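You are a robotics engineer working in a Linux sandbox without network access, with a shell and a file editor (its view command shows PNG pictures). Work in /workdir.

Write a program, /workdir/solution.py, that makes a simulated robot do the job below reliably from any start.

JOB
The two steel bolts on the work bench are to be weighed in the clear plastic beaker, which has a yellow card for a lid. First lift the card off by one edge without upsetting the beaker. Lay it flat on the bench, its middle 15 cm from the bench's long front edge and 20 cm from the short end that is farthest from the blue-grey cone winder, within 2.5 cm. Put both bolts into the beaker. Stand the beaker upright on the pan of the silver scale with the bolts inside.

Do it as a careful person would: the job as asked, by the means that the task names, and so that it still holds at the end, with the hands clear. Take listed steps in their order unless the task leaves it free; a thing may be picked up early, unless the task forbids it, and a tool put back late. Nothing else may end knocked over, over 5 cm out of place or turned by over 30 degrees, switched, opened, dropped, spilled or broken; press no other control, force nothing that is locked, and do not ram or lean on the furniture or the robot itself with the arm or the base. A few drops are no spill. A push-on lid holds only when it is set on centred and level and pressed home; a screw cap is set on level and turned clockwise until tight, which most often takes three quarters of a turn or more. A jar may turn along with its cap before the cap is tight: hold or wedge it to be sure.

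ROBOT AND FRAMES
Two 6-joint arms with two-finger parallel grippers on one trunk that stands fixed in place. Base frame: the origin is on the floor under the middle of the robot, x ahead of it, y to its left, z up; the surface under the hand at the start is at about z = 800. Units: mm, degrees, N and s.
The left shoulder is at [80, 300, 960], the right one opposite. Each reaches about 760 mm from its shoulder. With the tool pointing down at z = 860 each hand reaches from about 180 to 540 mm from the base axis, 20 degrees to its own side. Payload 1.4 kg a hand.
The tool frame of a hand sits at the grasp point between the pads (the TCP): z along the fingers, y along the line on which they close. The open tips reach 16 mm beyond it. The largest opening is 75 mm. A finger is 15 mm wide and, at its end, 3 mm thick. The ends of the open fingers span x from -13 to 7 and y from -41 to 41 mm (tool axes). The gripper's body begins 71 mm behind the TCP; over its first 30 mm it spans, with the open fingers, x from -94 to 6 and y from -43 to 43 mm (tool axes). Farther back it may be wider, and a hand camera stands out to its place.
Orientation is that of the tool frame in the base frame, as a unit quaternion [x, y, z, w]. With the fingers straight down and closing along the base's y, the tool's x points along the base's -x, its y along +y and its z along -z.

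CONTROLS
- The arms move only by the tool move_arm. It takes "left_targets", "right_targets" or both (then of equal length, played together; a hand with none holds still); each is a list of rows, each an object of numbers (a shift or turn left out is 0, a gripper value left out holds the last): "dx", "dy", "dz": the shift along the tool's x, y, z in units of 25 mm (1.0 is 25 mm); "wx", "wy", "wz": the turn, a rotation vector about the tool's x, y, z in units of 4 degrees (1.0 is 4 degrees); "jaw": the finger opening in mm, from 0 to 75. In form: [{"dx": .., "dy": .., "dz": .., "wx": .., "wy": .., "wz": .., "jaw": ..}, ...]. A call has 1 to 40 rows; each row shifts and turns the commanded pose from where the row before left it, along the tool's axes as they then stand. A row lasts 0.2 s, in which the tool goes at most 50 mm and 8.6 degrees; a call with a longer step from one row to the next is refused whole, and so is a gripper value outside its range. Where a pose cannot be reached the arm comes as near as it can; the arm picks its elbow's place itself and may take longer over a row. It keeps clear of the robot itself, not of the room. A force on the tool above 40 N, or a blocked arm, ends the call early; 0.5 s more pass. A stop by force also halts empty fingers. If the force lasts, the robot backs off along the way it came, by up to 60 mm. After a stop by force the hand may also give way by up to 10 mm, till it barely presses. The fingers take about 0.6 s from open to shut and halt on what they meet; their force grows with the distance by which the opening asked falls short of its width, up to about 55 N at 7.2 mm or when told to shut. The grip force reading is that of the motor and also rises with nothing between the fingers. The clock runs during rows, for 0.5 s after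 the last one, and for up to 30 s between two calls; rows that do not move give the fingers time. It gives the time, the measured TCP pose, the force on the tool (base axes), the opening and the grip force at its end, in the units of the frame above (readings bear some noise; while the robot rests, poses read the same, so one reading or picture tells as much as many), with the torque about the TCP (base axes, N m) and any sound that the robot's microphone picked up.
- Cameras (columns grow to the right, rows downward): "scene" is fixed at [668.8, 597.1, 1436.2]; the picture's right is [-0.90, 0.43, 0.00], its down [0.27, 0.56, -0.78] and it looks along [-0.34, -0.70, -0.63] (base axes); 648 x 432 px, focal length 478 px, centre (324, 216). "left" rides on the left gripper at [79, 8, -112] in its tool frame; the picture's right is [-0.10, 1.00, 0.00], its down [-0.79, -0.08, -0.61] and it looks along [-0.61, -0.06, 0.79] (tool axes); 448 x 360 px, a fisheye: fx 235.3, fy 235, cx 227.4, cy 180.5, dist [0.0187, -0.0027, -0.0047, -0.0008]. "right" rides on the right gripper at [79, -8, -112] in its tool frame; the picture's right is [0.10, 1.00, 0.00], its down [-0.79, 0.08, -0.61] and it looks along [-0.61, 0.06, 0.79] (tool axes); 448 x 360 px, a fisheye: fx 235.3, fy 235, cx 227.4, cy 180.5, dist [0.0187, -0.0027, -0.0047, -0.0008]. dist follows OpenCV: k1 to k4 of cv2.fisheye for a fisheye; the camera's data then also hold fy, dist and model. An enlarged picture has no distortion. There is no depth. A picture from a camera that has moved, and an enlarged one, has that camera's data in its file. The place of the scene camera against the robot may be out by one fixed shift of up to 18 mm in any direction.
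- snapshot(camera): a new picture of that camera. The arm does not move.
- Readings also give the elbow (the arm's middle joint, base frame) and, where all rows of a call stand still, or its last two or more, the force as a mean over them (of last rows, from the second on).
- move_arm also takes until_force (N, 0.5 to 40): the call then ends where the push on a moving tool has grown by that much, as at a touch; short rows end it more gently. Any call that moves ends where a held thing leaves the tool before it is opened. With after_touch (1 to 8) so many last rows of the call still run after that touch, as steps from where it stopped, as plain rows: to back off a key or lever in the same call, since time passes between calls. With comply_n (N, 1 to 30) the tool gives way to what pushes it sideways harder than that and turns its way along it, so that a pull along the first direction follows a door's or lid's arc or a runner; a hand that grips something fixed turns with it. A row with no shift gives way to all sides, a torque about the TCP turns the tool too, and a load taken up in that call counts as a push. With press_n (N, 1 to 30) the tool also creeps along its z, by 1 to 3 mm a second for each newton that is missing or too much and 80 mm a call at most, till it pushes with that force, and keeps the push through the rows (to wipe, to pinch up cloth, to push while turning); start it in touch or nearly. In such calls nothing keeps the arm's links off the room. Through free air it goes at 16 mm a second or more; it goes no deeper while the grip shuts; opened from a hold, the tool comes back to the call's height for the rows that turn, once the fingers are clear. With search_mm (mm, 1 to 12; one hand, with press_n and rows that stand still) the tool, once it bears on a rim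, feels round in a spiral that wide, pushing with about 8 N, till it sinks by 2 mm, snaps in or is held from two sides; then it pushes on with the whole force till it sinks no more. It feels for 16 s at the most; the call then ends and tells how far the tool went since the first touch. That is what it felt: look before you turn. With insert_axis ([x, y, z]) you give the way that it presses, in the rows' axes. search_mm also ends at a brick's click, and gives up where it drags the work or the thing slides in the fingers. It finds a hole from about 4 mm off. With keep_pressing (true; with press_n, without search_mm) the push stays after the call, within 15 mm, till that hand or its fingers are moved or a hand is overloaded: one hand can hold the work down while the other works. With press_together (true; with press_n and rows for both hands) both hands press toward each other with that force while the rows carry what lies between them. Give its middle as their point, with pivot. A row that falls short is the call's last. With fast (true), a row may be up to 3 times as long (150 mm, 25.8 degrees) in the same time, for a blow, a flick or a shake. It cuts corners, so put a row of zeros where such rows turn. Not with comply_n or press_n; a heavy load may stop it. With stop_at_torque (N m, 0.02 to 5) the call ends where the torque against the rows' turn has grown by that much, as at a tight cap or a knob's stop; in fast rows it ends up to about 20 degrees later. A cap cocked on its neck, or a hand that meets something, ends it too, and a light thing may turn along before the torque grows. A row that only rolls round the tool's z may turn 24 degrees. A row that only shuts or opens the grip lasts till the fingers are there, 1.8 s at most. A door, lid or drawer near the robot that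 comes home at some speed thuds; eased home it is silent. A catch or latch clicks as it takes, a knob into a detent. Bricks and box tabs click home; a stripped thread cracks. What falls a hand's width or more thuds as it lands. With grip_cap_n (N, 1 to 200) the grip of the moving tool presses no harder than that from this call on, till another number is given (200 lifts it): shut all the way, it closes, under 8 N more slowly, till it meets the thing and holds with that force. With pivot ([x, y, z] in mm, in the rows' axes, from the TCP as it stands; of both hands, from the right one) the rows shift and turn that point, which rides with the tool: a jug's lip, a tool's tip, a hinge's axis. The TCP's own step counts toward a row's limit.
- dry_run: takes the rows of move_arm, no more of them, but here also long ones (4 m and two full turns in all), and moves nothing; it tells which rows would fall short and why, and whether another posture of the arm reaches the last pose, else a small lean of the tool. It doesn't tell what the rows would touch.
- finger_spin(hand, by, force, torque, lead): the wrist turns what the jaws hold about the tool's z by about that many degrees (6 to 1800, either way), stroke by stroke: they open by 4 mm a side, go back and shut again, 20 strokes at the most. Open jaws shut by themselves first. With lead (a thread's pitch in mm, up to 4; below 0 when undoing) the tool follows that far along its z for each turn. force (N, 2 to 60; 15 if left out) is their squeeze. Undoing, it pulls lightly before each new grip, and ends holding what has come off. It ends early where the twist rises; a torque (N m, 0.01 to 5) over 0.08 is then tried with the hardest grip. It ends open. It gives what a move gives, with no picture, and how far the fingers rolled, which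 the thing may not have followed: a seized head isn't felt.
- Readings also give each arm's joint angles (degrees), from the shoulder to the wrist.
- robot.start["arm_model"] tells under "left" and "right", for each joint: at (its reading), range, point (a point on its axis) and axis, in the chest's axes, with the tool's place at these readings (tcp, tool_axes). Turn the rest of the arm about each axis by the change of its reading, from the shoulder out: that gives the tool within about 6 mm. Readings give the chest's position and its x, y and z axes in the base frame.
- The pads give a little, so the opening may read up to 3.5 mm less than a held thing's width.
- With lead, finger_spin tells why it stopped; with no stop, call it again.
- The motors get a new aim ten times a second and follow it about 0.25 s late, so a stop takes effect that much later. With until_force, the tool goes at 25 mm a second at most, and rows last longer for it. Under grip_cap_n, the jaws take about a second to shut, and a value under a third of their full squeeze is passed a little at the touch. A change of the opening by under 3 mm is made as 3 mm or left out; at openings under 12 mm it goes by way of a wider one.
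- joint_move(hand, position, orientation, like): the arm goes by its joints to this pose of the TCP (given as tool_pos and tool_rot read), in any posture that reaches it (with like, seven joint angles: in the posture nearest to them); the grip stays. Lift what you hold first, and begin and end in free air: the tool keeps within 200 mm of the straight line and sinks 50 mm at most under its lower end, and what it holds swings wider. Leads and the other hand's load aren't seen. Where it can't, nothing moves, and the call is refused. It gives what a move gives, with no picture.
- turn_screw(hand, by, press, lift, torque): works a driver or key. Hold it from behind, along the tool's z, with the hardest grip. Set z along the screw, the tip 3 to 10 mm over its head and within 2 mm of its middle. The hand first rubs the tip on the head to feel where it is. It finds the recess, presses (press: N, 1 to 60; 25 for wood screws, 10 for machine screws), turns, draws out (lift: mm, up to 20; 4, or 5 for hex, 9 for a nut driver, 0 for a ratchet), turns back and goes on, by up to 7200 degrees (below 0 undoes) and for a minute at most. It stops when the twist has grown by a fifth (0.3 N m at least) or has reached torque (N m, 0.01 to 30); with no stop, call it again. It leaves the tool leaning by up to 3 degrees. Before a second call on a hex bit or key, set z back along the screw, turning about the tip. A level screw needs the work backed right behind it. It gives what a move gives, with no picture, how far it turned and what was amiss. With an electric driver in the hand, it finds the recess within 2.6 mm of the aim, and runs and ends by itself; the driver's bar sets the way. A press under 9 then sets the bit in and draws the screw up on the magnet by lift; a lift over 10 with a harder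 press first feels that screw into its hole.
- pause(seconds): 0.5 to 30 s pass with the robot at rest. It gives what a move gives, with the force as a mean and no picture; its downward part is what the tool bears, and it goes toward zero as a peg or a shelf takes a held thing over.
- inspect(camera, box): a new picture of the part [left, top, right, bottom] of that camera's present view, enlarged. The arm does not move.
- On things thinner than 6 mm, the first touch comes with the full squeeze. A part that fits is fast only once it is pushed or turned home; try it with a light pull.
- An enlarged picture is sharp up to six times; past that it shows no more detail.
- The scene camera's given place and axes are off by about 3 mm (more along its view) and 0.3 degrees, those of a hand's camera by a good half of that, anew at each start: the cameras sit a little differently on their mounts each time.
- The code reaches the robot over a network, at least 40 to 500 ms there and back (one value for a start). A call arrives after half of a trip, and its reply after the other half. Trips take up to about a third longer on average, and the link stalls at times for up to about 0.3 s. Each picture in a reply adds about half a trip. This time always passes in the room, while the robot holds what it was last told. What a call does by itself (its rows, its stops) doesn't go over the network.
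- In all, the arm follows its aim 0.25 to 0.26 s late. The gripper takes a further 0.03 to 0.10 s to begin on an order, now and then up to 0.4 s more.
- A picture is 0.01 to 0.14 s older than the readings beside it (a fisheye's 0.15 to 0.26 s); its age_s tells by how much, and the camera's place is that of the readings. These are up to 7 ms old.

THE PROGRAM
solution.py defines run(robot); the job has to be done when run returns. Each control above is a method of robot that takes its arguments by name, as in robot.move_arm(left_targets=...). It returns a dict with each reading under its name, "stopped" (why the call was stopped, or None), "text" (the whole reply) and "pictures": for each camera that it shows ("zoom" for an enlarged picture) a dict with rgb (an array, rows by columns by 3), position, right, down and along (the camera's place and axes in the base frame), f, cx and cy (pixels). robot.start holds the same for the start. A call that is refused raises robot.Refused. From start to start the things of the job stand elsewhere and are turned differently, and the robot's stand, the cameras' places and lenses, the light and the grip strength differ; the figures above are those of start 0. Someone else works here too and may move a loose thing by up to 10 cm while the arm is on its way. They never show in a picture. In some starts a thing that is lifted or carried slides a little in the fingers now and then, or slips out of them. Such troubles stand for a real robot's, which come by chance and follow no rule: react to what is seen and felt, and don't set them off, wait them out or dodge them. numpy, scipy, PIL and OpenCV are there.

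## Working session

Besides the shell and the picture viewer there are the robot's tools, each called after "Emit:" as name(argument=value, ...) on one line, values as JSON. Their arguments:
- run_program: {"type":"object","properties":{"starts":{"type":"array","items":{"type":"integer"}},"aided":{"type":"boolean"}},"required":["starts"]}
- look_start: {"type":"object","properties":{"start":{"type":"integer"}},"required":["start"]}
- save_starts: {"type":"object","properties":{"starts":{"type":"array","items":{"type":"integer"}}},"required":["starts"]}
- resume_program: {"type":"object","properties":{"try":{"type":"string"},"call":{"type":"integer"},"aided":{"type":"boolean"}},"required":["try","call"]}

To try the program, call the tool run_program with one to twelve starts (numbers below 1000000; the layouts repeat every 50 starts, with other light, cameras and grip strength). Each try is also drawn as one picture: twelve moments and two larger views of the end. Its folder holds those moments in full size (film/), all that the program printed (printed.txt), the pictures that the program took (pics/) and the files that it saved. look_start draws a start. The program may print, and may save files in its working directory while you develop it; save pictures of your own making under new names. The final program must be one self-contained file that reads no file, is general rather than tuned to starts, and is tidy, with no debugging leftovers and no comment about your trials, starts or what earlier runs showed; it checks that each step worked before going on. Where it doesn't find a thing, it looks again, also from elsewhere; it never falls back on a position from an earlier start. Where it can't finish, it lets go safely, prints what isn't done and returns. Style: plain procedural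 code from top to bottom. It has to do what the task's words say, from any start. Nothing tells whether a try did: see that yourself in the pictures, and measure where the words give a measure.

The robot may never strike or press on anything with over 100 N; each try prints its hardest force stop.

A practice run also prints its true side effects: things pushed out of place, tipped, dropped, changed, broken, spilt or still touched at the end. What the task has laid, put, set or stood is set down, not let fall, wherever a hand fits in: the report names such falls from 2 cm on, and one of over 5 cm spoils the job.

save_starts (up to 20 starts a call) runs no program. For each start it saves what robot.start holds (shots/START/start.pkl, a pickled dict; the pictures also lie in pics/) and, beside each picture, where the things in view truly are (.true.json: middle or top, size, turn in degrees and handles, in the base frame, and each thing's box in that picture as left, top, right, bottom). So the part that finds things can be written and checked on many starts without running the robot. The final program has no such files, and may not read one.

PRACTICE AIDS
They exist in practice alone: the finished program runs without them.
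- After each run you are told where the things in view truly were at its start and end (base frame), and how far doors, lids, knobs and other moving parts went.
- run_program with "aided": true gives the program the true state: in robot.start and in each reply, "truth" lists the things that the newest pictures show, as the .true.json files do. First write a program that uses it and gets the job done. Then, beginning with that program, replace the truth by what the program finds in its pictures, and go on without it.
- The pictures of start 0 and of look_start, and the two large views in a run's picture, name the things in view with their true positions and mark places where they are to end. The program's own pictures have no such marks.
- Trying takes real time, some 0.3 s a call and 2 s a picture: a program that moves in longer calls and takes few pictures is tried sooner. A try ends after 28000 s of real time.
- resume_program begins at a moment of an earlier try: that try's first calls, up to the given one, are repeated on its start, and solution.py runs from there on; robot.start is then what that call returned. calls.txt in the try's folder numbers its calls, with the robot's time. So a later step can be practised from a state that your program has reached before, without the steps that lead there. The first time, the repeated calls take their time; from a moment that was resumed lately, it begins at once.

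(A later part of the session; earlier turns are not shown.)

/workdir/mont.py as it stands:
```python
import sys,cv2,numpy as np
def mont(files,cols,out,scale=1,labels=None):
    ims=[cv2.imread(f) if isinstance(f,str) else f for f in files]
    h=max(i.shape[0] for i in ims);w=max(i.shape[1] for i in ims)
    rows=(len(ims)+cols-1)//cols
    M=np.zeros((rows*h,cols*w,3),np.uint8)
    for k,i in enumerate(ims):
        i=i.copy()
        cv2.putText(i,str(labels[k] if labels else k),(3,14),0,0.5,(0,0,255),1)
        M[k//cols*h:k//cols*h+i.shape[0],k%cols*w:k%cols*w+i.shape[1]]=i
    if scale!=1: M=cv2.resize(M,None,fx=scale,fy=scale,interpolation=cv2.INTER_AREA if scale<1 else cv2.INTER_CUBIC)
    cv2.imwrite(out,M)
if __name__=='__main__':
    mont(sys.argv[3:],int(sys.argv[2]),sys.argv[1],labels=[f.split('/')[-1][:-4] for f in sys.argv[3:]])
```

Emit:
run_program(starts=[4], aided=true)

```text
start 4: the program ran to its end; ended at 7 s after 11 calls; force stops 0; side effects: none; picture: runs/004_start4/film.png
truly, at the start (base frame, mm): batch record card middle [429.0, -51.0, 886.0], turned 111.0 degrees; work bench top top [520.0, 350.0, 800.0], turned -90.0 degrees; steel bolt middle [348.0, -1.0, 813.0], turned -6.0 degrees; measuring beaker middle [429.0, -51.0, 843.0], turned 111.0 degrees; steel bolt middle [340.0, 45.0, 813.0], turned -43.0 degrees; bench scale pan top [508.0, 200.0, 818.0], turned -90.0 degrees; bench scale middle [490.0, 200.0, 809.0], turned -90.0 degrees; bench scale tare button middle [404.0, 145.0, 819.0], slid to -0.0 (shut 0.0, open 2.0); quilt swatch middle [660.0, 210.0, 808.0]; thickness gauge needle middle [676.0, 397.0, 935.0], turned to 298.8 degrees (shut -5.0, open 305.0); gauge plunger middle [710.0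, 400.0, 983.0], slid to 49.8 (shut 0.0, open 50.0); nearly empty cone middle [660.0, 590.0, 884.0], turned 50.0 degrees
truly, at the end (base frame, mm): batch record card middle [429.0, -51.0, 886.0], turned 111.0 degrees; work bench top top [520.0, 350.0, 800.0], turned -90.0 degrees; steel bolt middle [348.0, -1.0, 813.0], turned -6.0 degrees; measuring beaker middle [429.0, -51.0, 843.0], turned 111.0 degrees; steel bolt middle [340.0, 45.0, 813.0], turned -43.0 degrees; bench scale pan top [508.0, 200.0, 818.0], turned -90.0 degrees; bench scale middle [490.0, 200.0, 809.0], turned -90.0 degrees; bench scale tare button middle [404.0, 145.0, 819.0], slid to -0.0 (shut 0.0, open 2.0); quilt swatch middle [660.0, 210.0, 808.0]; thickness gauge needle middle [676.0, 397.0, 935.0], turned to 298.8 degrees (shut -5.0, open 305.0); gauge plunger middle [710.0, 400.0, 983.0], slid to 49.8 (shut 0.0, open 50.0); nearly empty cone middle [660.0, 590.0, 884.0], turned 50.0 degrees
truly, parts that move: bench scale tare button slides from 0 (shut) to 2 (open) mm: -0 at the start, -0 to -0 on the way, -0 at the end; thickness gauge needle turns from -5 (shut) to 305 (open) degrees: 298.8 at the start, 298.8 to 298.8 on the way, 298.8 at the end; gauge plunger slides from 0 (shut) to 50 (open) mm: 49.8 at the start, 49.8 to 49.8 on the way, 49.8 at the end
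ay([-0.0966,  0.9953, -0.0074]), 'down': array([0.7793, 0.0802, 0.6215]), 'along': array([ 0.6192,  0.0543, -0.7834]), 'f': 653.5, 'cx': 231.5, 'cy': 287.0, 'age_s': 0.213, 'rgb': (448, 448, 3)} 2.78 times; it has an f, cx and cy of its own
{'stopped': None, 'text': 'right hand would fall short: row 1 (row 1: joint 4 at its end (1 is at the shoulder); short by 126.0 mm and 0.0 degrees; no clear posture reaches the last pose from here)', 'right hand would fall short': 'row 1 (row 1: joint 4 at its end (1 is at the shoulder); short by 126.0 mm and 0.0 degrees; no clear posture reaches the last pose from here)', 'truth': [{'name': 'batch record card', 'centre': [429.0, -51.0, 886.0], 'size': [127.0, 76.0, 2.0], 'yaw': 111.0, 'tilt': 0, 'foot_top_z': [885.0, 888.0]}, {'name': 'work bench top', 'top': [520.0, 350.0, 800.0], 'size': [1440.0, 420.0], 'yaw': -90.0}, {'name': 'steel bolt', 'centre': [348.0, -1.0, 813.0], 'size': [17.0, 17.0, 26.0], 'yaw': -6.0, 'tilt': 0, 'foot_top_z': [800.0, 826.0]}, {'name': 'measuring beaker', 'centre': [429.0, -51.0, 843.0], 'size': [70.0, 68.0, 85.0], 'yaw': 111.0, 'tilt': 0, 'foot_top_z': [800.0, 885.0]}, {'name': 'steel bolt', 'centre': [340.0, 45.0, 813.0], 'size': [17.0, 17.0, 26.0], 'yaw': -43.0, 'tilt': 0, 'foot_top_z': [800.0, 826.0]}, {'name': 'bench scale pan', 'top': [508.0, 200.0, 818.0], 'size': [146.0, 140.0], 'yaw': -90.0}, {'name': 'bench scale', 'centre': [490.0, 200.0, 809.0], 'size': [170.0, 220.0, 18.0], 'yaw': -90.0, 'tilt': 0, 'foot_top_z': [800.0, 818.0]}, {'name': 'bench scale tare button', 'centre': [404.0, 145.0, 819.0], 'handles': [[404.0, 145.0, 821.0]], 'moves': 'slides', 'axis': [0.0, 0.0, -1.0], 'now': -0.0, 'shut_open': [0.0, 2.0]}, {'name': 'quilt swatch', 'centre': [660.0, 210.0, 808.0], 'corners': [[710.0,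 160.0, 809.0], [710.0, 260.0, 809.0], [610.0, 260.0, 809.0], [610.0, 160.0, 809.0]], 'top_z': 818.0}, {'name': 'thickness gauge needle', 'centre': [676.0, 397.0, 935.0], 'moves': 'turns', 'axis': [1.0, 0.0, 0.0], 'pivot': [678.0, 400.0, 940.0], 'now': 298.8, 'shut_open': [-5.0, 305.0]}, {'name': 'gauge plunger', 'centre': [710.0, 400.0, 983.0], 'handles': [[710.0, 400.0, 1056.0]], 'moves': 'slides', 'axis': [0.0, 0.0, 1.0], 'now': 49.8, 'shut_open': [0.0, 50.0]}, {'name': 'nearly empty cone', 'centre': [660.0, 590.0, 884.0], 'size': [94.0, 94.0, 168.0], 'yaw': 50.0, 'tilt': 0, 'foot_top_z': [800.0, 968.0]}], 'pictures': {}}
taken dict_keys(['stopped', 'text', 'taken', 'truth', 'pictures'])
```

```bash
cd /workdir; ls -R runs/004_start4; cat runs/004_start4/calls.txt; cut -c1-600 runs/004_start4/printed.txt
```

```text
runs/004_start4:
calls.txt
film
film.png
pics
printed.txt
solution.py

runs/004_start4/film:
00_0s.png
01_0s.png
02_0s.png
03_6s.png
04_6s.png
05_6s.png
06_6s.png
07_6s.png
08_6s.png
09_7s.png
10_7s.png
11_7s.png

runs/004_start4/pics:
000_left.json
000_left.png
000_right.json
000_right.png
000_scene.json
000_scene.png
001_zoom.json
001_zoom.png
002_zoom.json
002_zoom.png
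003_zoom.json
003_zoom.png
004_zoom.json
004_zoom.png
010_zoom.json
010_zoom.png
012_left.json
012_left.png
1 0.1 s inspect
2 0.3 s inspect
3 0.5 s inspect
4 0.8 s inspect
5 2.3 s move_arm
6 3.4 s move_arm
7 4.8 s move_arm
8 6.0 s move_arm
9 6.2 s inspect
10 6.4 s dry_run
11 6.5 s snapshot
['Refused', 'start']
<class 'list'>
[{'name': 'batch record card', 'centre': [429.0, -51.0, 886.0], 'size': [127.0, 76.0, 2.0], 'yaw': 111.0, 'tilt': 0, 'foot_top_z': [885.0, 888.0]}, {'name': 'work bench top', 'top': [520.0, 350.0, 800.0], 'size': [1440.0, 420.0], 'yaw': -90.0}, {'name': 'steel bolt', 'centre': [348.0, -1.0, 813.0], 'size': [17.0, 17.0, 26.0], 'yaw': -6.0, 'tilt': 0, 'foot_top_z': [800.0, 826.0]}, {'name': 'measuring beaker', 'centre': [429.0, -51.0, 843.0], 'size': [70.0, 68.0, 85.0], 'yaw': 111.0, 'tilt': 0, 'foot_top_z': [800.0, 885.0]}, {'name': 'steel bolt', 'centre': [340.0, 45.0, 813.0], 'size': [17.0, 1
{'position': array([ 949.2,  240.4, 1438.6]), 'right': array([-0.3783,  0.9257,  0.    ]), 'down': array([ 0.5721,  0.2338, -0.7862]), 'along': array([-0.7278, -0.2974, -0.618 ]), 'f': 2345.4, 'cx': 532.8, 'cy': -57.6, 'age_s': 0.103, 'rgb': (432, 648, 3)} None ['stopped', 'text', '4.80 times; it has an f, cx and cy of its own', 'truth', 'pictures']
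{'position': array([ 949.2,  240.4, 1438.6]), 'right': array([-0.3783,  0.9257,  0.    ]), 'down': array([ 0.5721,  0.2338, -0.7862]), 'along': array([-0.7278, -0.2974, -0.618 ]), 'f': 4221.7, 'cx': 216.0, 'cy': -224.6, 'age_s': 0.102, 'rgb': (432, 648, 3)} None ['stopped', 'text', '8.64 times; it has an f, cx and cy of its own', 'truth', 'pictures']
{'position': array([ 949.2,  240.4, 1438.6]), 'right': array([-0.3783,  0.9257,  0.    ]), 'down': array([ 0.5721,  0.2338, -0.7862]), 'along': array([-0.7278, -0.2974, -0.618 ]), 'f': 1759.1, 'cx': 914.4, 'cy': 298.8, 'age_s': 0.125, 'rgb': (432, 648, 3)} None ['stopped', 'text', '3.60 times; it has an f, cx and cy of its own', 'truth', 'pictures']
{'position': array([ 949.2,  240.4, 1438.6]), 'right': array([-0.3783,  0.9257,  0.    ]), 'down': array([ 0.5721,  0.2338, -0.7862]), 'along': array([-0.7278, -0.2974, -0.618 ]), 'f': 1759.1, 'cx': -338.4, 'cy': -32.4, 'age_s': 0.118, 'rgb': (432, 648, 3)} None ['stopped', 'text', '3.60 times; it has an f, cx and cy of its own', 'truth', 'pictures']
time: 2.3
left_tool_pos: [397.3, 300.8, 885.7]
left_tool_rot: [0.0, 1.0, -0.002, 0.002]
left_ft_force: [0.2, -0.4, 0.3]
left_torque: [0.0, -0.02, 0.0]
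left_width: 75.0
left_grip_force: 0.0
left_joint angles: [-0.3, 26.6, 0.0, 93.2, 60.0, 89.7, -0.2]
left_elbow: [198.2, 300.9, 1195.9]
right_tool_pos: [398.0, -301.9, 981.2]
right_tool_rot: [0.001, 1.0, -0.003, -0.001]
right_ft_force: [2.4, -0.7, -1.0]
right_torque: [0.0, -0.04, 0.01]
right_width: 75.0
right_grip_force: 0.1
right_joint angles: [-0.1, 24.9, 0.0, 73.8, 81.4, 90.3, -0.1]
right_elbow: [190.9, -300.1, 1199.1]
right joints allow a turn about the tool's z of: [120.0, -120.0]
chest position: [-0.1, 0.1, 960.0]
chest axes: [[1.0, 0.0, 0.0], [0.0, 1.0, 0.0], [0.0, 0.0, 1.0]] dict_keys([])
time: 3.4
left_tool_pos: [397.3, 300.8, 885.7]
left_tool_rot: [0.0, 1.0, -0.002, 0.002]
left_ft_force: [-0.9, -0.3, -0.7]
left_mean force: [0.04, 0.13, -0.01]
left_torque: [0.01, 0.03, 0.01]
left_width: 75.0
left_grip_force: 0.1
left_joint angles: [-0.3, 26.6, 0.0, 93.2, 60.0, 89.7, -0.2]
left_elbow: [198.2, 300.9, 1195.9]
right_tool_pos: [398.1, -301.6, 981.2]
right_tool_rot: [0.0, 1.0, -0.003, -0.001]
right_ft_force: [-0.6, 0.5, -2.6]
right_mean force: [-0.73, -0.5, -1.71]
right_torque: [0.05, -0.04, 0.05]
right_width: 75.0
right_grip_force: 0.1
right_joint angles: [-0.1, 24.9, 0.0, 73.8, 81.3, 90.3, -0.1]
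right_elbow: [190.9, -300.1, 1199.1]
right joints allow a turn about the tool's z of: [120.0, -120.0]
chest position: [-0.1, 0.1, 960.0]
chest axes: [[1.0, 0.0, 0.0], [0.0, 1.0, 0.0], [0.0, 0.0, 1.0]] dict_keys([])
time: 4.8
left_tool_pos: [397.3, 300.8, 885.7]
left_tool_rot: [0.0, 1.0, -0.002, 0.002]
left_ft_force: [-0.3, 0.1, 0.0]
left_torque: [0.01, -0.05, -0.03]
left_width: 75.0
left_grip_force: 0.0
left_joint angles: [-0.3, 26.6, 0.0, 93.2, 60.0, 89.7, -0.2]
left_elbow: [198.2, 300.9, 1195.9]
right_tool_pos: [400.1, -303.0, 887.5]
right_tool_rot: [0.002, 1.0, -0.003, 0.009]
right_ft_force: [-0.2, 0.6, 4.1]
right_torque: [0.02, 0.05, -0.04]
right_width: 75.0
right_grip_force: 0.1
right_joint angles: [-0.3, 26.3, 0.0, 93.1, 59.5, 90.3, -0.1]
right_elbow: [197.2, -300.9, 1196.8]
right joints allow a turn about the tool's z of: [120.0, -120.0]
chest position: [-0.1, 0.1, 960.0]
chest axes: [[1.0, 0.0, 0.0], [0.0, 1.0, 0.0], [0.0, 0.0, 1.0]] dict_keys([])
time: 6.0
left_tool_pos: [397.3, 300.8, 885.7]
left_tool_rot: [0.0, 1.0, -0.002, 0.002]
left_ft_force: [0.1, -0.7, 0.3]
left_mean force: [-0.29, 0.14, -0.03]
left_torque: [0.0, 0.01, 0.02]
left_width: 75.0
left_grip_force: 0.2
left_joint angles: [-0.3, 26.6, 0.0, 93.2, 60.0, 89.7, -0.2]
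left_elbow: [198.2, 300.9, 1195.9]
right_tool_pos: [399.8, -301.9, 885.4]
right_tool_rot: [0.001, 1.0, -0.003, 0.007]
right_ft_force: [-2.3, -0.2, 0.6]
right_mean force: [-1.59, -0.09, 1.16]
right_torque: [0.0, 0.01, -0.05]
right_width: 0.0
right_grip_force: 38.1
right_joint angles: [-0.1, 26.6, 0.0, 93.3, 59.4, 90.4, 0.0]
right_elbow: [198.0, -300.0, 1196.0]
right joints allow a turn about the tool's z of: [120.0, -120.0]
chest position: [-0.1, 0.1, 960.0]
chest axes: [[1.0, 0.0, 0.0], [0.0, 1.0, 0.0], [0.0, 0.0, 1.0]] dict_keys([])
{'position': array([ 318.7, -309. ,  998.4]), 'right': array([-0.0966,  0.9953, -0.0074]), 'down': array([0.7793, 0.0802, 0.6215]), 'along': array([ 0.6192,  0.0543, -0.7834]), 'f': 653.5, 'cx': 231.5, 'cy': 287.0, 'age_s': 0.213, 'rgb': (448, 448, 3)} 2.78 times; it has an f, cx and cy of its own
{'stopped': None, 'text': 'right hand would fall short: row 1 (row 1: joint 4 at its end (1 is at the shoulder); short by 126.0 mm and 0.0 degrees; no clear posture reaches the last pose from here)', 'right hand would fall short': 'row 1 (row 1: joint 4 at its end (1 is at the shoulder); short by 126.0 mm and 0.0 degrees; no clear posture reaches the last pose from here)', 'truth': [{'name': 'batch record card', 'centre': [429.0, -51.0, 886.0], 'size': [127.0, 76.0, 2.0], 'yaw': 111.0, 'tilt': 0, 'foot_top_z': [885.0, 888.0]}, {'name': 'work bench top', 'top': [520.0, 350.0, 800.0], 'size': [1
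taken dict_keys(['stopped', 'text', 'taken', 'truth', 'pictures'])
```

```bash
cd /workdir; python3 mont.py v/a.png 3 runs/004_start4/pics/00[1-4]_zoom.png runs/004_start4/pics/010_zoom.png runs/004_start4/pics/000_right.png
```

```text
(no output)
```

View /workdir/v/a.png

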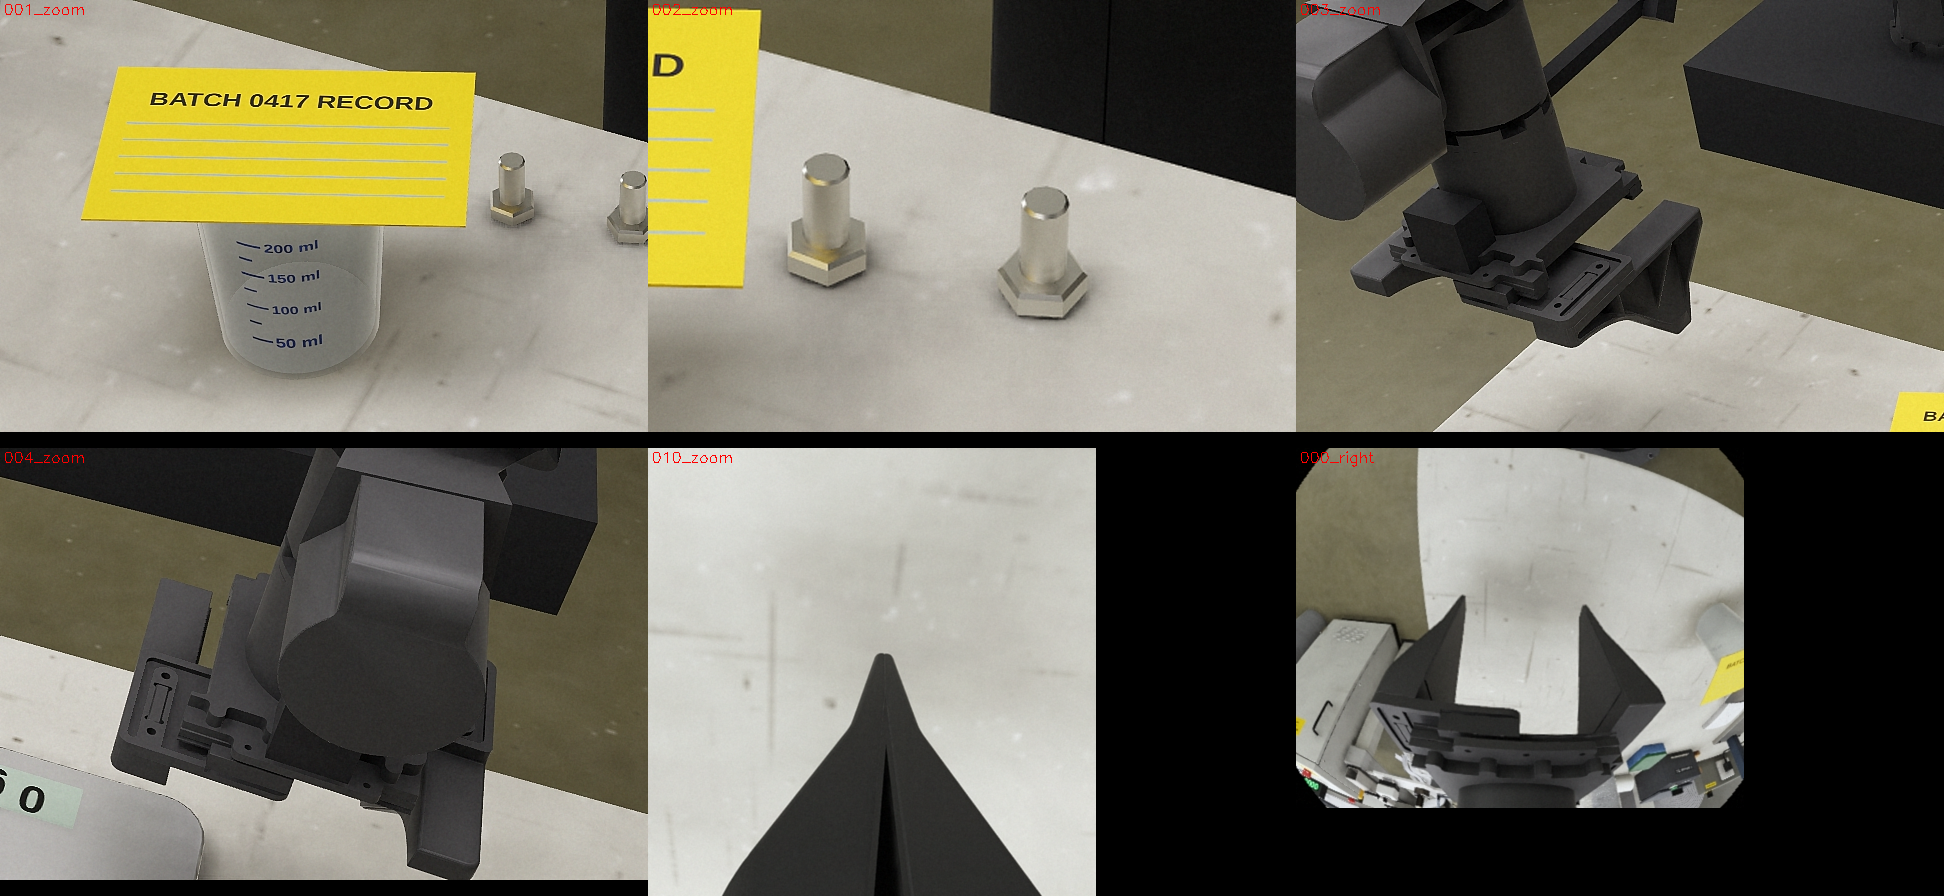

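View /workdir/runs/004_start4/film.png

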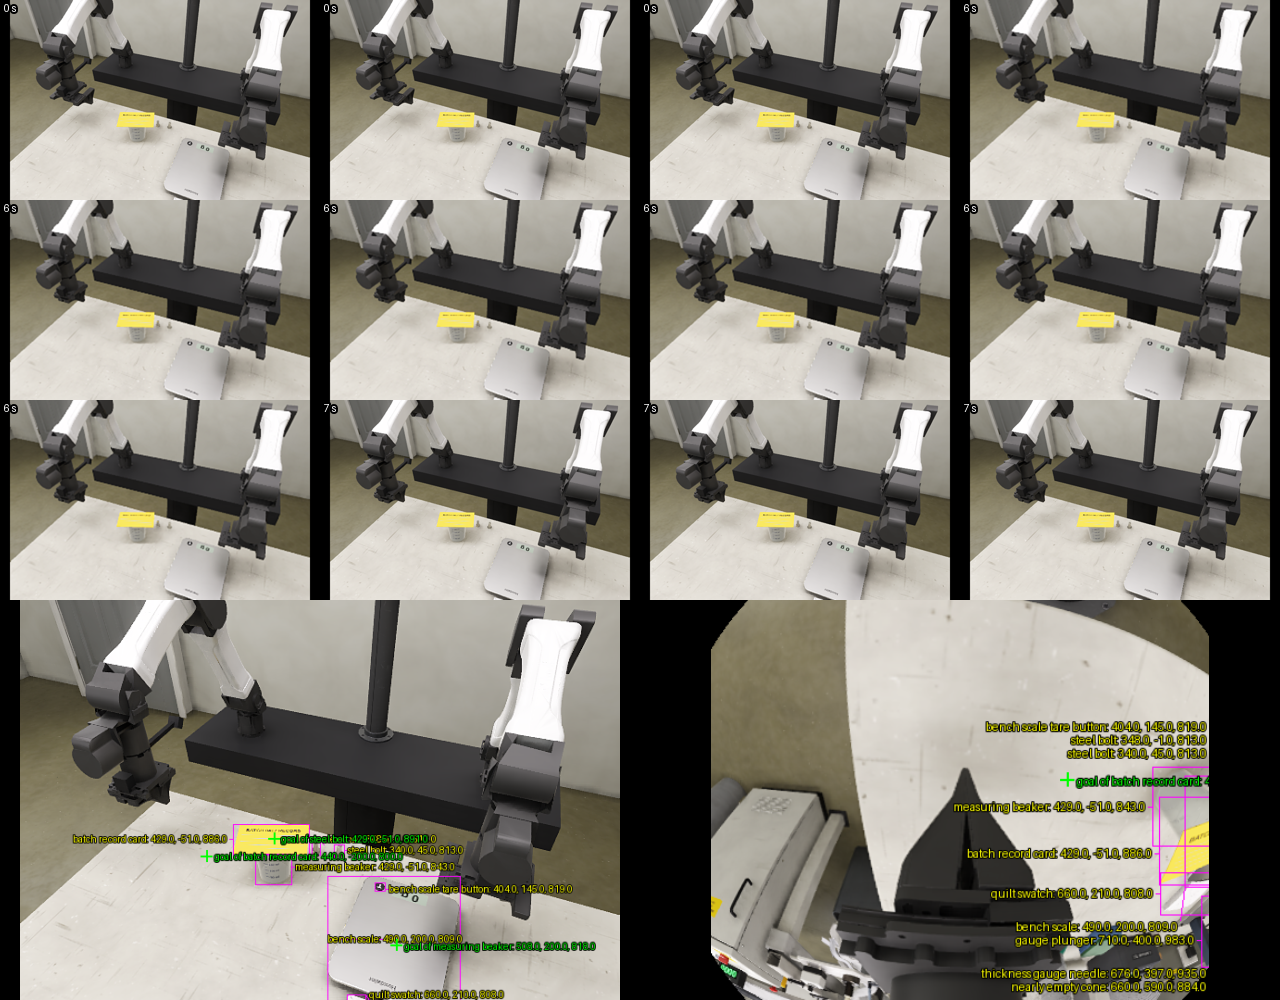

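```bash
cd /workdir; cat > geo.py <<'E'
import numpy as np, json, pickle
from scipy.spatial.transform import Rotation as Rot
def camR(c): return np.array([c['right'],c['down'],c['along']],float).T
def project(c,P,R=None,p=None):
    R=camR(c) if R is None else R; p=np.array(c['position']) if p is None else p
    q=(np.asarray(P,float)-p)@R
    if c.get('model')=='fisheye':
        r=np.hypot(q[...,0],q[...,1])+1e-9; t=np.arctan2(r,q[...,2]); k=c['dist']
        td=t*(1+k[0]*t**2+k[1]*t**4+k[2]*t**6+k[3]*t**8)
        return np.stack([c['cx']+c['f']*td*q[...,0]/r,c['cy']+c['fy']*td*q[...,1]/r],-1)
    return np.stack([c['cx']+c['f']*q[...,0]/q[...,2],c['cy']+c['f']*q[...,1]/q[...,2]],-1)
def boxpts(t):
    s=np.array(t['size'])/2
    P=np.array([[a,b,c] for a in(-1,1) for b in(-1,1) for c in(-1,1)])*s
    return Rot.from_euler('z',t['yaw'],degrees=True).apply(P)+t['centre']
E
cat > e1.py <<'E'
from geo import *
from scipy.optimize import least_squares
np.set_printoptions(precision=1,suppress=True,linewidth=200)
for s in range(12):
    d=pickle.load(open(f'shots/{s}/start.pkl','rb'))
    for cam in ['scene','left','right']:
        c=d['pictures'][cam]
        T=[t for t in json.load(open(f'shots/{s}/pics/000_{cam}.true.json'))['things'] if 'box' in t and 'size' in t and 'centre' in t and t['name']!='measuring beaker']
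        if len(T)<3: continue
        def res(x):
            R=Rot.from_rotvec(np.radians(x[:3])).as_matrix()@camR(c); p=c['position']+x[3:]
            o=[]
            for t in T:
                u=project(c,boxpts(t),R,p); o+=list(np.r_[u.min(0),u.max(0)]-t['box'])
            return np.r_[o,x[3:]/50]
        r=least_squares(res,np.zeros(6),loss='soft_l1')
        print(s,cam,len(T),'rms0 %.1f'%np.std(res(np.zeros(6))),r.x,'rms %.2f'%np.std(r.fun))
E
python3 e1.py
```

```text
0 scene 4 rms0 6.7 [-1.6  2.   0.3 37.  49.4  0.6] rms 2.56
0 left 5 rms0 5.8 [  1.3   0.    2.2 -19.1 -13.   11.7] rms 5.56
0 right 5 rms0 9.9 [ 1.8 -0.4  5.5 11.1 -9.4 -6.3] rms 5.00
1 scene 4 rms0 4.6 [  0.4  -0.5  -0.1  14.4 -15.   23.7] rms 2.64
1 left 4 rms0 6.4 [  4.3  -2.7  -0.3 -21.2 -20.3   0.1] rms 1.88
1 right 4 rms0 9.7 [-4.2  4.5  2.7  9.   1.1 31.4] rms 3.45
2 scene 4 rms0 4.7 [  0.8  -0.   -0.4   3.5 -29.1  12.9] rms 2.96
2 left 4 rms0 4.1 [  0.4  -1.6   0.2 -11.7  -1.8   5.7] rms 2.79
2 right 4 rms0 5.4 [-3.3  4.1  1.1  5.5 -0.5 25.4] rms 1.45
3 scene 4 rms0 9.0 [  0.6   2.8  -1.9  78.2 -15.6  11.3] rms 3.66
3 left 5 rms0 8.8 [0.9 1.7 0.5 2.4 3.9 1.9] rms 7.94
3 right 3 rms0 14.7 [  4.2   9.6   1.7  35.6 -49.5  20. ] rms 12.28
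4 scene 4 rms0 6.5 [ -4.7   4.3  -1.7  64.1  47.7 -48.4] rms 2.40
4 left 5 rms0 8.1 [-1.4 -0.2  0.5 -5.9 -2.4  4.8] rms 6.39
4 right 5 rms0 9.0 [ 1.6  2.7  1.5 10.2 -5.5 -3.1] rms 8.05
5 scene 4 rms0 13.2 [-1.5 -0.3 -0.5 27.  35.3 24.6] rms 9.09
5 left 5 rms0 4.5 [  1.7   0.6   1.2  -9.1 -10.6   9.7] rms 4.36
5 right 5 rms0 12.6 [ -0.9   3.3   6.3  19.1 -17.5  23.1] rms 4.36
6 scene 4 rms0 4.6 [  0.6   0.3  -0.4  13.5 -24.1  14.4] rms 2.30
6 left 5 rms0 7.3 [-1.4 -0.1  2.2 -9.8 -3.   2.5] rms 5.42
6 right 5 rms0 8.5 [-1.6  3.8  1.1 16.6 -7.3  9. ] rms 8.45
7 scene 4 rms0 4.1 [  0.7   0.5  -0.6   3.5 -26.3  10.7] rms 2.91
7 left 4 rms0 8.6 [ -2.7  -5.8   0.8 -13.7   3.9 -13.5] rms 6.93
7 right 3 rms0 12.3 [  7.3  23.2   8.4 118.1 -42.5 -11.1] rms 9.75
8 scene 4 rms0 11.7 [-0.  -0.1 -0.9 30.5 -2.1 23. ] rms 7.98
8 left 4 rms0 15.1 [-2.5  2.   7.3 12.8  0.   4.2] rms 2.76
8 right 5 rms0 7.2 [-0.9  0.7  2.4 14.  -7.  -4.8] rms 5.90
9 scene 4 rms0 4.8 [ -0.4  -0.1  -1.4   5.4 -11.    3.2] rms 3.81
9 left 5 rms0 7.0 [-0.2  3.   0.3  3.2 -0.5 15.1] rms 5.60
9 right 5 rms0 6.9 [ 0.2 -3.1  2.4 -1.7 -3.5 -9.4] rms 6.11
10 scene 4 rms0 20.8 [  16.3   -6.5    8.8 -138.1 -174.1  262.8] rms 7.21
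10 left 5 rms0 8.3 [  3.    5.1   2.3   3.  -15.9  18.5] rms 6.50
10 right 5 rms0 10.9 [  6.2   6.9   6.5  54.  -37.  -23.1] rms 10.24
11 scene 4 rms0 3.3 [-2.4 -0.2 -0.4  3.5 16.8 11. ] rms 2.22
11 left 5 rms0 6.9 [ 1.1  4.6 -1.   8.5 -3.7 19.4] rms 6.89
11 right 5 rms0 10.9 [  0.8   0.7  -0.4   8.6 -13.9  14.4] rms 9.15
```

```bash
cd /workdir; cat > kin.py <<'E'
import numpy as np
from scipy.spatial.transform import Rotation as Rot
SIDE={'left':1.0,'right':-1.0}
def rx(a): c,s=np.cos(np.radians(a)),np.sin(np.radians(a)); return np.array([[1,0,0],[0,c,-s],[0,s,c]])
def ry(a): c,s=np.cos(np.radians(a)),np.sin(np.radians(a)); return np.array([[c,0,s],[0,1,0],[-s,0,c]])
def rz(a): c,s=np.cos(np.radians(a)),np.sin(np.radians(a)); return np.array([[c,-s,0],[s,c,0],[0,0,1]])
UPPER,FORE,BEND,WRIST=264.0,252.2,13.76,74.0
TCP_OFF=np.array([44.0,0,166.4])
LOW=np.array([-140,-88,2,-88,-88,-118.]);HIGH=np.array([140,118,175,88,88,118.])
def joints_of(hand,r):
    a=r[hand+'_joint angles']; s=SIDE[hand]
    return np.array([-s*a[0],a[1],a[3],a[4],-s*(a[5]-90),-s*a[6]])
def chain(hand,q):
    R=rz(q[0]); p=np.array([60,300*SIDE[hand],960.]); out=[(p,R[:,2],R)]
    p=p+R@[20,0,0]; R=R@ry(q[1]); out.append((p,R[:,1],R))
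    p=p+R@[0,0,UPPER]; R=R@ry(q[2]); out.append((p,R[:,1],R))
    p=p+R@ry(-BEND)@[0,0,FORE]; R=R@ry(q[3]); out.append((p,R[:,1],R))
    p=p+R@[0,0,WRIST]; R=R@rx(q[4]); out.append((p,R[:,0],R))
    R=R@rz(q[5]); out.append((p,R[:,2],R))
    return p+R@TCP_OFF,R,out
def fk(hand,q):
    return chain(hand,q)[:2]
def ik(hand,p,R):
    w=p-R@TCP_OFF-[60,300*SIDE[hand],960.]
    q1=np.degrees(np.arctan2(w[1],w[0])); A=rz(-q1)@R
    pitch=np.degrees(np.arctan2(A[0,2],A[2,2]))%360; q5=-np.degrees(np.arcsin(np.clip(A[1,2],-1,1)))
    B=(ry(pitch)@rx(q5)).T@A; q6=np.degrees(np.arctan2(B[1,0],B[0,0]))
    r=np.hypot(w[0],w[1])-20-WRIST*np.sin(np.radians(pitch)); z=w[2]-WRIST*np.cos(np.radians(pitch))
    c=(r*r+z*z-UPPER**2-FORE**2)/(2*UPPER*FORE)
    if abs(c)>1: return None
    e=np.arccos(c); q2=np.degrees(np.arctan2(r,z)-np.arctan2(FORE*np.sin(e),UPPER+FORE*c)); q3=np.degrees(e)+BEND
    return np.array([q1,q2,q3,pitch-q2-q3,q5,q6])
def margin(q):
    if q is None: return -99
    return min((q-LOW).min(),(HIGH-q).min(),q[2]-BEND-12)
E
python3 -c "
from kin import *
import pickle
np.set_printoptions(precision=2,suppress=True,linewidth=200)
d=pickle.load(open('shots/0/start.pkl','rb'))
def poe(m,a):
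    p=np.array(m['tcp']);R=np.array(m['tool_axes']).T
    for i in range(6,-1,-1):
        M=Rot.from_rotvec(np.array(m['axis'][i])*np.radians(a[i]-m['at'][i])).as_matrix(); p=M@(p-m['point'][i])+m['point'][i];R=M@R
    return p+[0,0,960],R
rng=np.random.default_rng(0)
for h in SIDE:
  for k in range(4):
    a=np.array(d['arm_model'][h]['at'])+rng.uniform(-40,40,7);a[2]=0
    p,R=poe(d['arm_model'][h],a);q=joints_of(h,{h+'_joint angles':a});p2,R2=fk(h,q)
    print(p-p2,np.degrees(Rot.from_matrix(R@R2.T).as_rotvec()),ik(h,p2,R2)-q)
"
```

```text
[ 0.03 -0.09  0.04] [-0.    0.01 -0.  ] [ 0.  0. -0.  0. -0.  0.]
[ 0.01 -0.09  0.04] [-0.    0.01 -0.  ] [ 0.  0.  0. -0.  0.  0.]
[ 0.01 -0.03  0.04] [-0.    0.01 -0.01] [-0.  0.  0. -0.  0.  0.]
[ 0.1  -0.03  0.02] [-0.01  0.   -0.  ] [-0.  0.  0.  0.  0. -0.]
[-0.04  0.02  0.08] [ 0.01 -0.   -0.01] [ 0. -0.  0.  0.  0.  0.]
[ 0.05 -0.01  0.07] [ 0.   -0.   -0.01] [ 0.  0.  0. -0. -0.  0.]
[-0.    0.01  0.07] [ 0.01 -0.   -0.01] [-0. -0.  0.  0.  0.  0.]
[ 0.04 -0.03  0.07] [ 0.   -0.   -0.01] [-0. -0.  0. -0.  0.  0.]
```

```bash
cd /workdir; cat > mot.py <<'E'
CAM={'left':np.array([79,8,-112.]),'right':np.array([79,-8,-112.])}
S={}
def pose_of(hand,r): return np.array(r[hand+'_tool_pos'],float),Rot.from_quat(r[hand+'_tool_rot']).as_matrix()
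def init(robot):
    S['r']=robot.start
    for h in SIDE: S[h]=pose_of(h,robot.start)
def rows_for(hand,path,jaw=None):
    p,R=S[hand]; rows=[]
    for p2,R2 in path:
        d=R.T@(p2-p)/25; w=np.degrees(Rot.from_matrix(R.T@R2).as_rotvec())/4
        row=dict(dx=d[0],dy=d[1],dz=d[2],wx=w[0],wy=w[1],wz=w[2])
        rows.append({k:float(v) for k,v in row.items()})
        if jaw is not None: rows[-1]['jaw']=jaw
        p,R=p2,R2
    S[hand]=(p,R)
    return rows
def play(robot,hand,path,jaw=None,**kw):
    rows=rows_for(hand,path,jaw)
    for i in range(0,len(rows),40):
        r=robot.move_arm(**{hand+'_targets':rows[i:i+40]},**kw); S['r']=r
        if r['stopped']: print('STOPPED',r['stopped']); break
    return r
def line(hand,p2,R2=None,step=25,turn=6,start=None):
    p,R=start or S[hand]; R2=R if R2 is None else R2; p2=np.array(p2,float)
    w=Rot.from_matrix(R.T@R2).as_rotvec()
    n=int(max(1,np.ceil(np.linalg.norm(p2-p)/step),np.ceil(np.degrees(np.linalg.norm(w))/turn)))
    return [(p+(p2-p)*t,R@Rot.from_rotvec(w*t).as_matrix()) for t in np.arange(1,n+1)/n]
def jpath(hand,q2,step=35,turn=7,start=None):
    q=ik(hand,*(start or S[hand]))
    for n in range(1,200):
        P=[fk(hand,q+(q2-q)*t) for t in np.arange(0,n+1)/n]
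        if all(np.linalg.norm(a[0]-b[0])<=step and np.degrees(Rot.from_matrix(a[1].T@b[1]).magnitude())<=turn for a,b in zip(P,P[1:])): return P[1:]
HULL=np.array([[x,y,z] for x in(-13,7) for y in(-41,41) for z in(16,)]+[[x,y,z] for x in(-94,6) for y in(-75,75) for z in(-55,-101)]+[[95,0,-105],[-44,0,-200]],float)
def lowest(p,R): return (p+HULL@R.T)[:,2].min()
E
cat > x1.py <<'E'
import pickle
def proj(c,P):
    q=(np.asarray(P,float)-c['position'])@np.array([c['right'],c['down'],c['along']]).T
    if c.get('model')=='fisheye':
        r=np.hypot(q[...,0],q[...,1])+1e-9; t=np.arctan2(r,q[...,2])
        return np.stack([c['cx']+c['f']*t*q[...,0]/r,c['cy']+c['fy']*t*q[...,1]/r],-1)
    return np.stack([c['cx']+c['f']*q[...,0]/q[...,2],c['cy']+c['f']*q[...,1]/q[...,2]],-1)
def run(robot):
    init(robot); rng=np.random.default_rng(1); log=[]
    T=robot.start['truth']; card=[t for t in T if 'card' in t['name']][0]; C=np.array(card['centre'])
    sc=robot.start['pictures']['scene']
    for h in SIDE:
        park=ik(h,np.array([270,330*SIDE[h],960.]),ry(180)); print(park)
        play(robot,h,jpath(h,park))
    r=robot.snapshot(camera='scene'); log.append(('scene',r))
    u=proj(sc,C); r=robot.inspect(camera='scene',box=[int(u[0]-75),int(u[1]-50),int(u[0]+75),int(u[1]+50)]); log.append(('scenezoom',r))
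    for h in SIDE:
        home=ik(h,*S[h]); n=0
        Q=[]
        while len(Q)<22:
            head=rng.uniform(-60,60)-SIDE[h]*35; pitch=rng.uniform(95,185); roll=rng.uniform(-100,100)
            R=rz(head)@ry(pitch)@rz(roll)
            d=np.array([-0.61+rng.uniform(-.5,.6),rng.uniform(-.6,.6),0.79]); d/=np.linalg.norm(d)
            if np.degrees(np.arctan2(-d[0],d[2]))>15 and abs(d[1])<0.35: continue
            cam=C-R@d*rng.uniform(170,280); p=cam-R@CAM[h]
            q=ik(h,p,R)
            if margin(q)<6 or lowest(p,R)<920 or cam[2]<1010 or p[0]>620 or p[1]*SIDE[h]<-150: continue
            Q.append(q)
        for q in Q:
            p,R=S[h]
            path=jpath(h,q)
            low=min(lowest(*a) for a in path)
            if low<915:
                path=[(a[0]+[0,0,max(0,916-lowest(*a))],a[1]) for a in path]
            r=play(robot,h,path); r2=robot.pause(seconds=0.5)
            p,R=pose_of(h,r2); print(h,q.round(1),(joints_of(h,r)-q).round(1),(joints_of(h,r2)-q).round(1),(p-S[h][0]).round(1),r2[h+'_ft_force'])
            pic=robot.snapshot(camera=h); log.append((h,pic,r2,q))
        play(robot,h,line(h,S[h][0]+[0,0,20])); play(robot,h,jpath(h,home))
    pickle.dump((log,T),open('log.pkl','wb'))
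E
cat kin.py mot.py x1.py > solution.py
```

```text
(no output)
```

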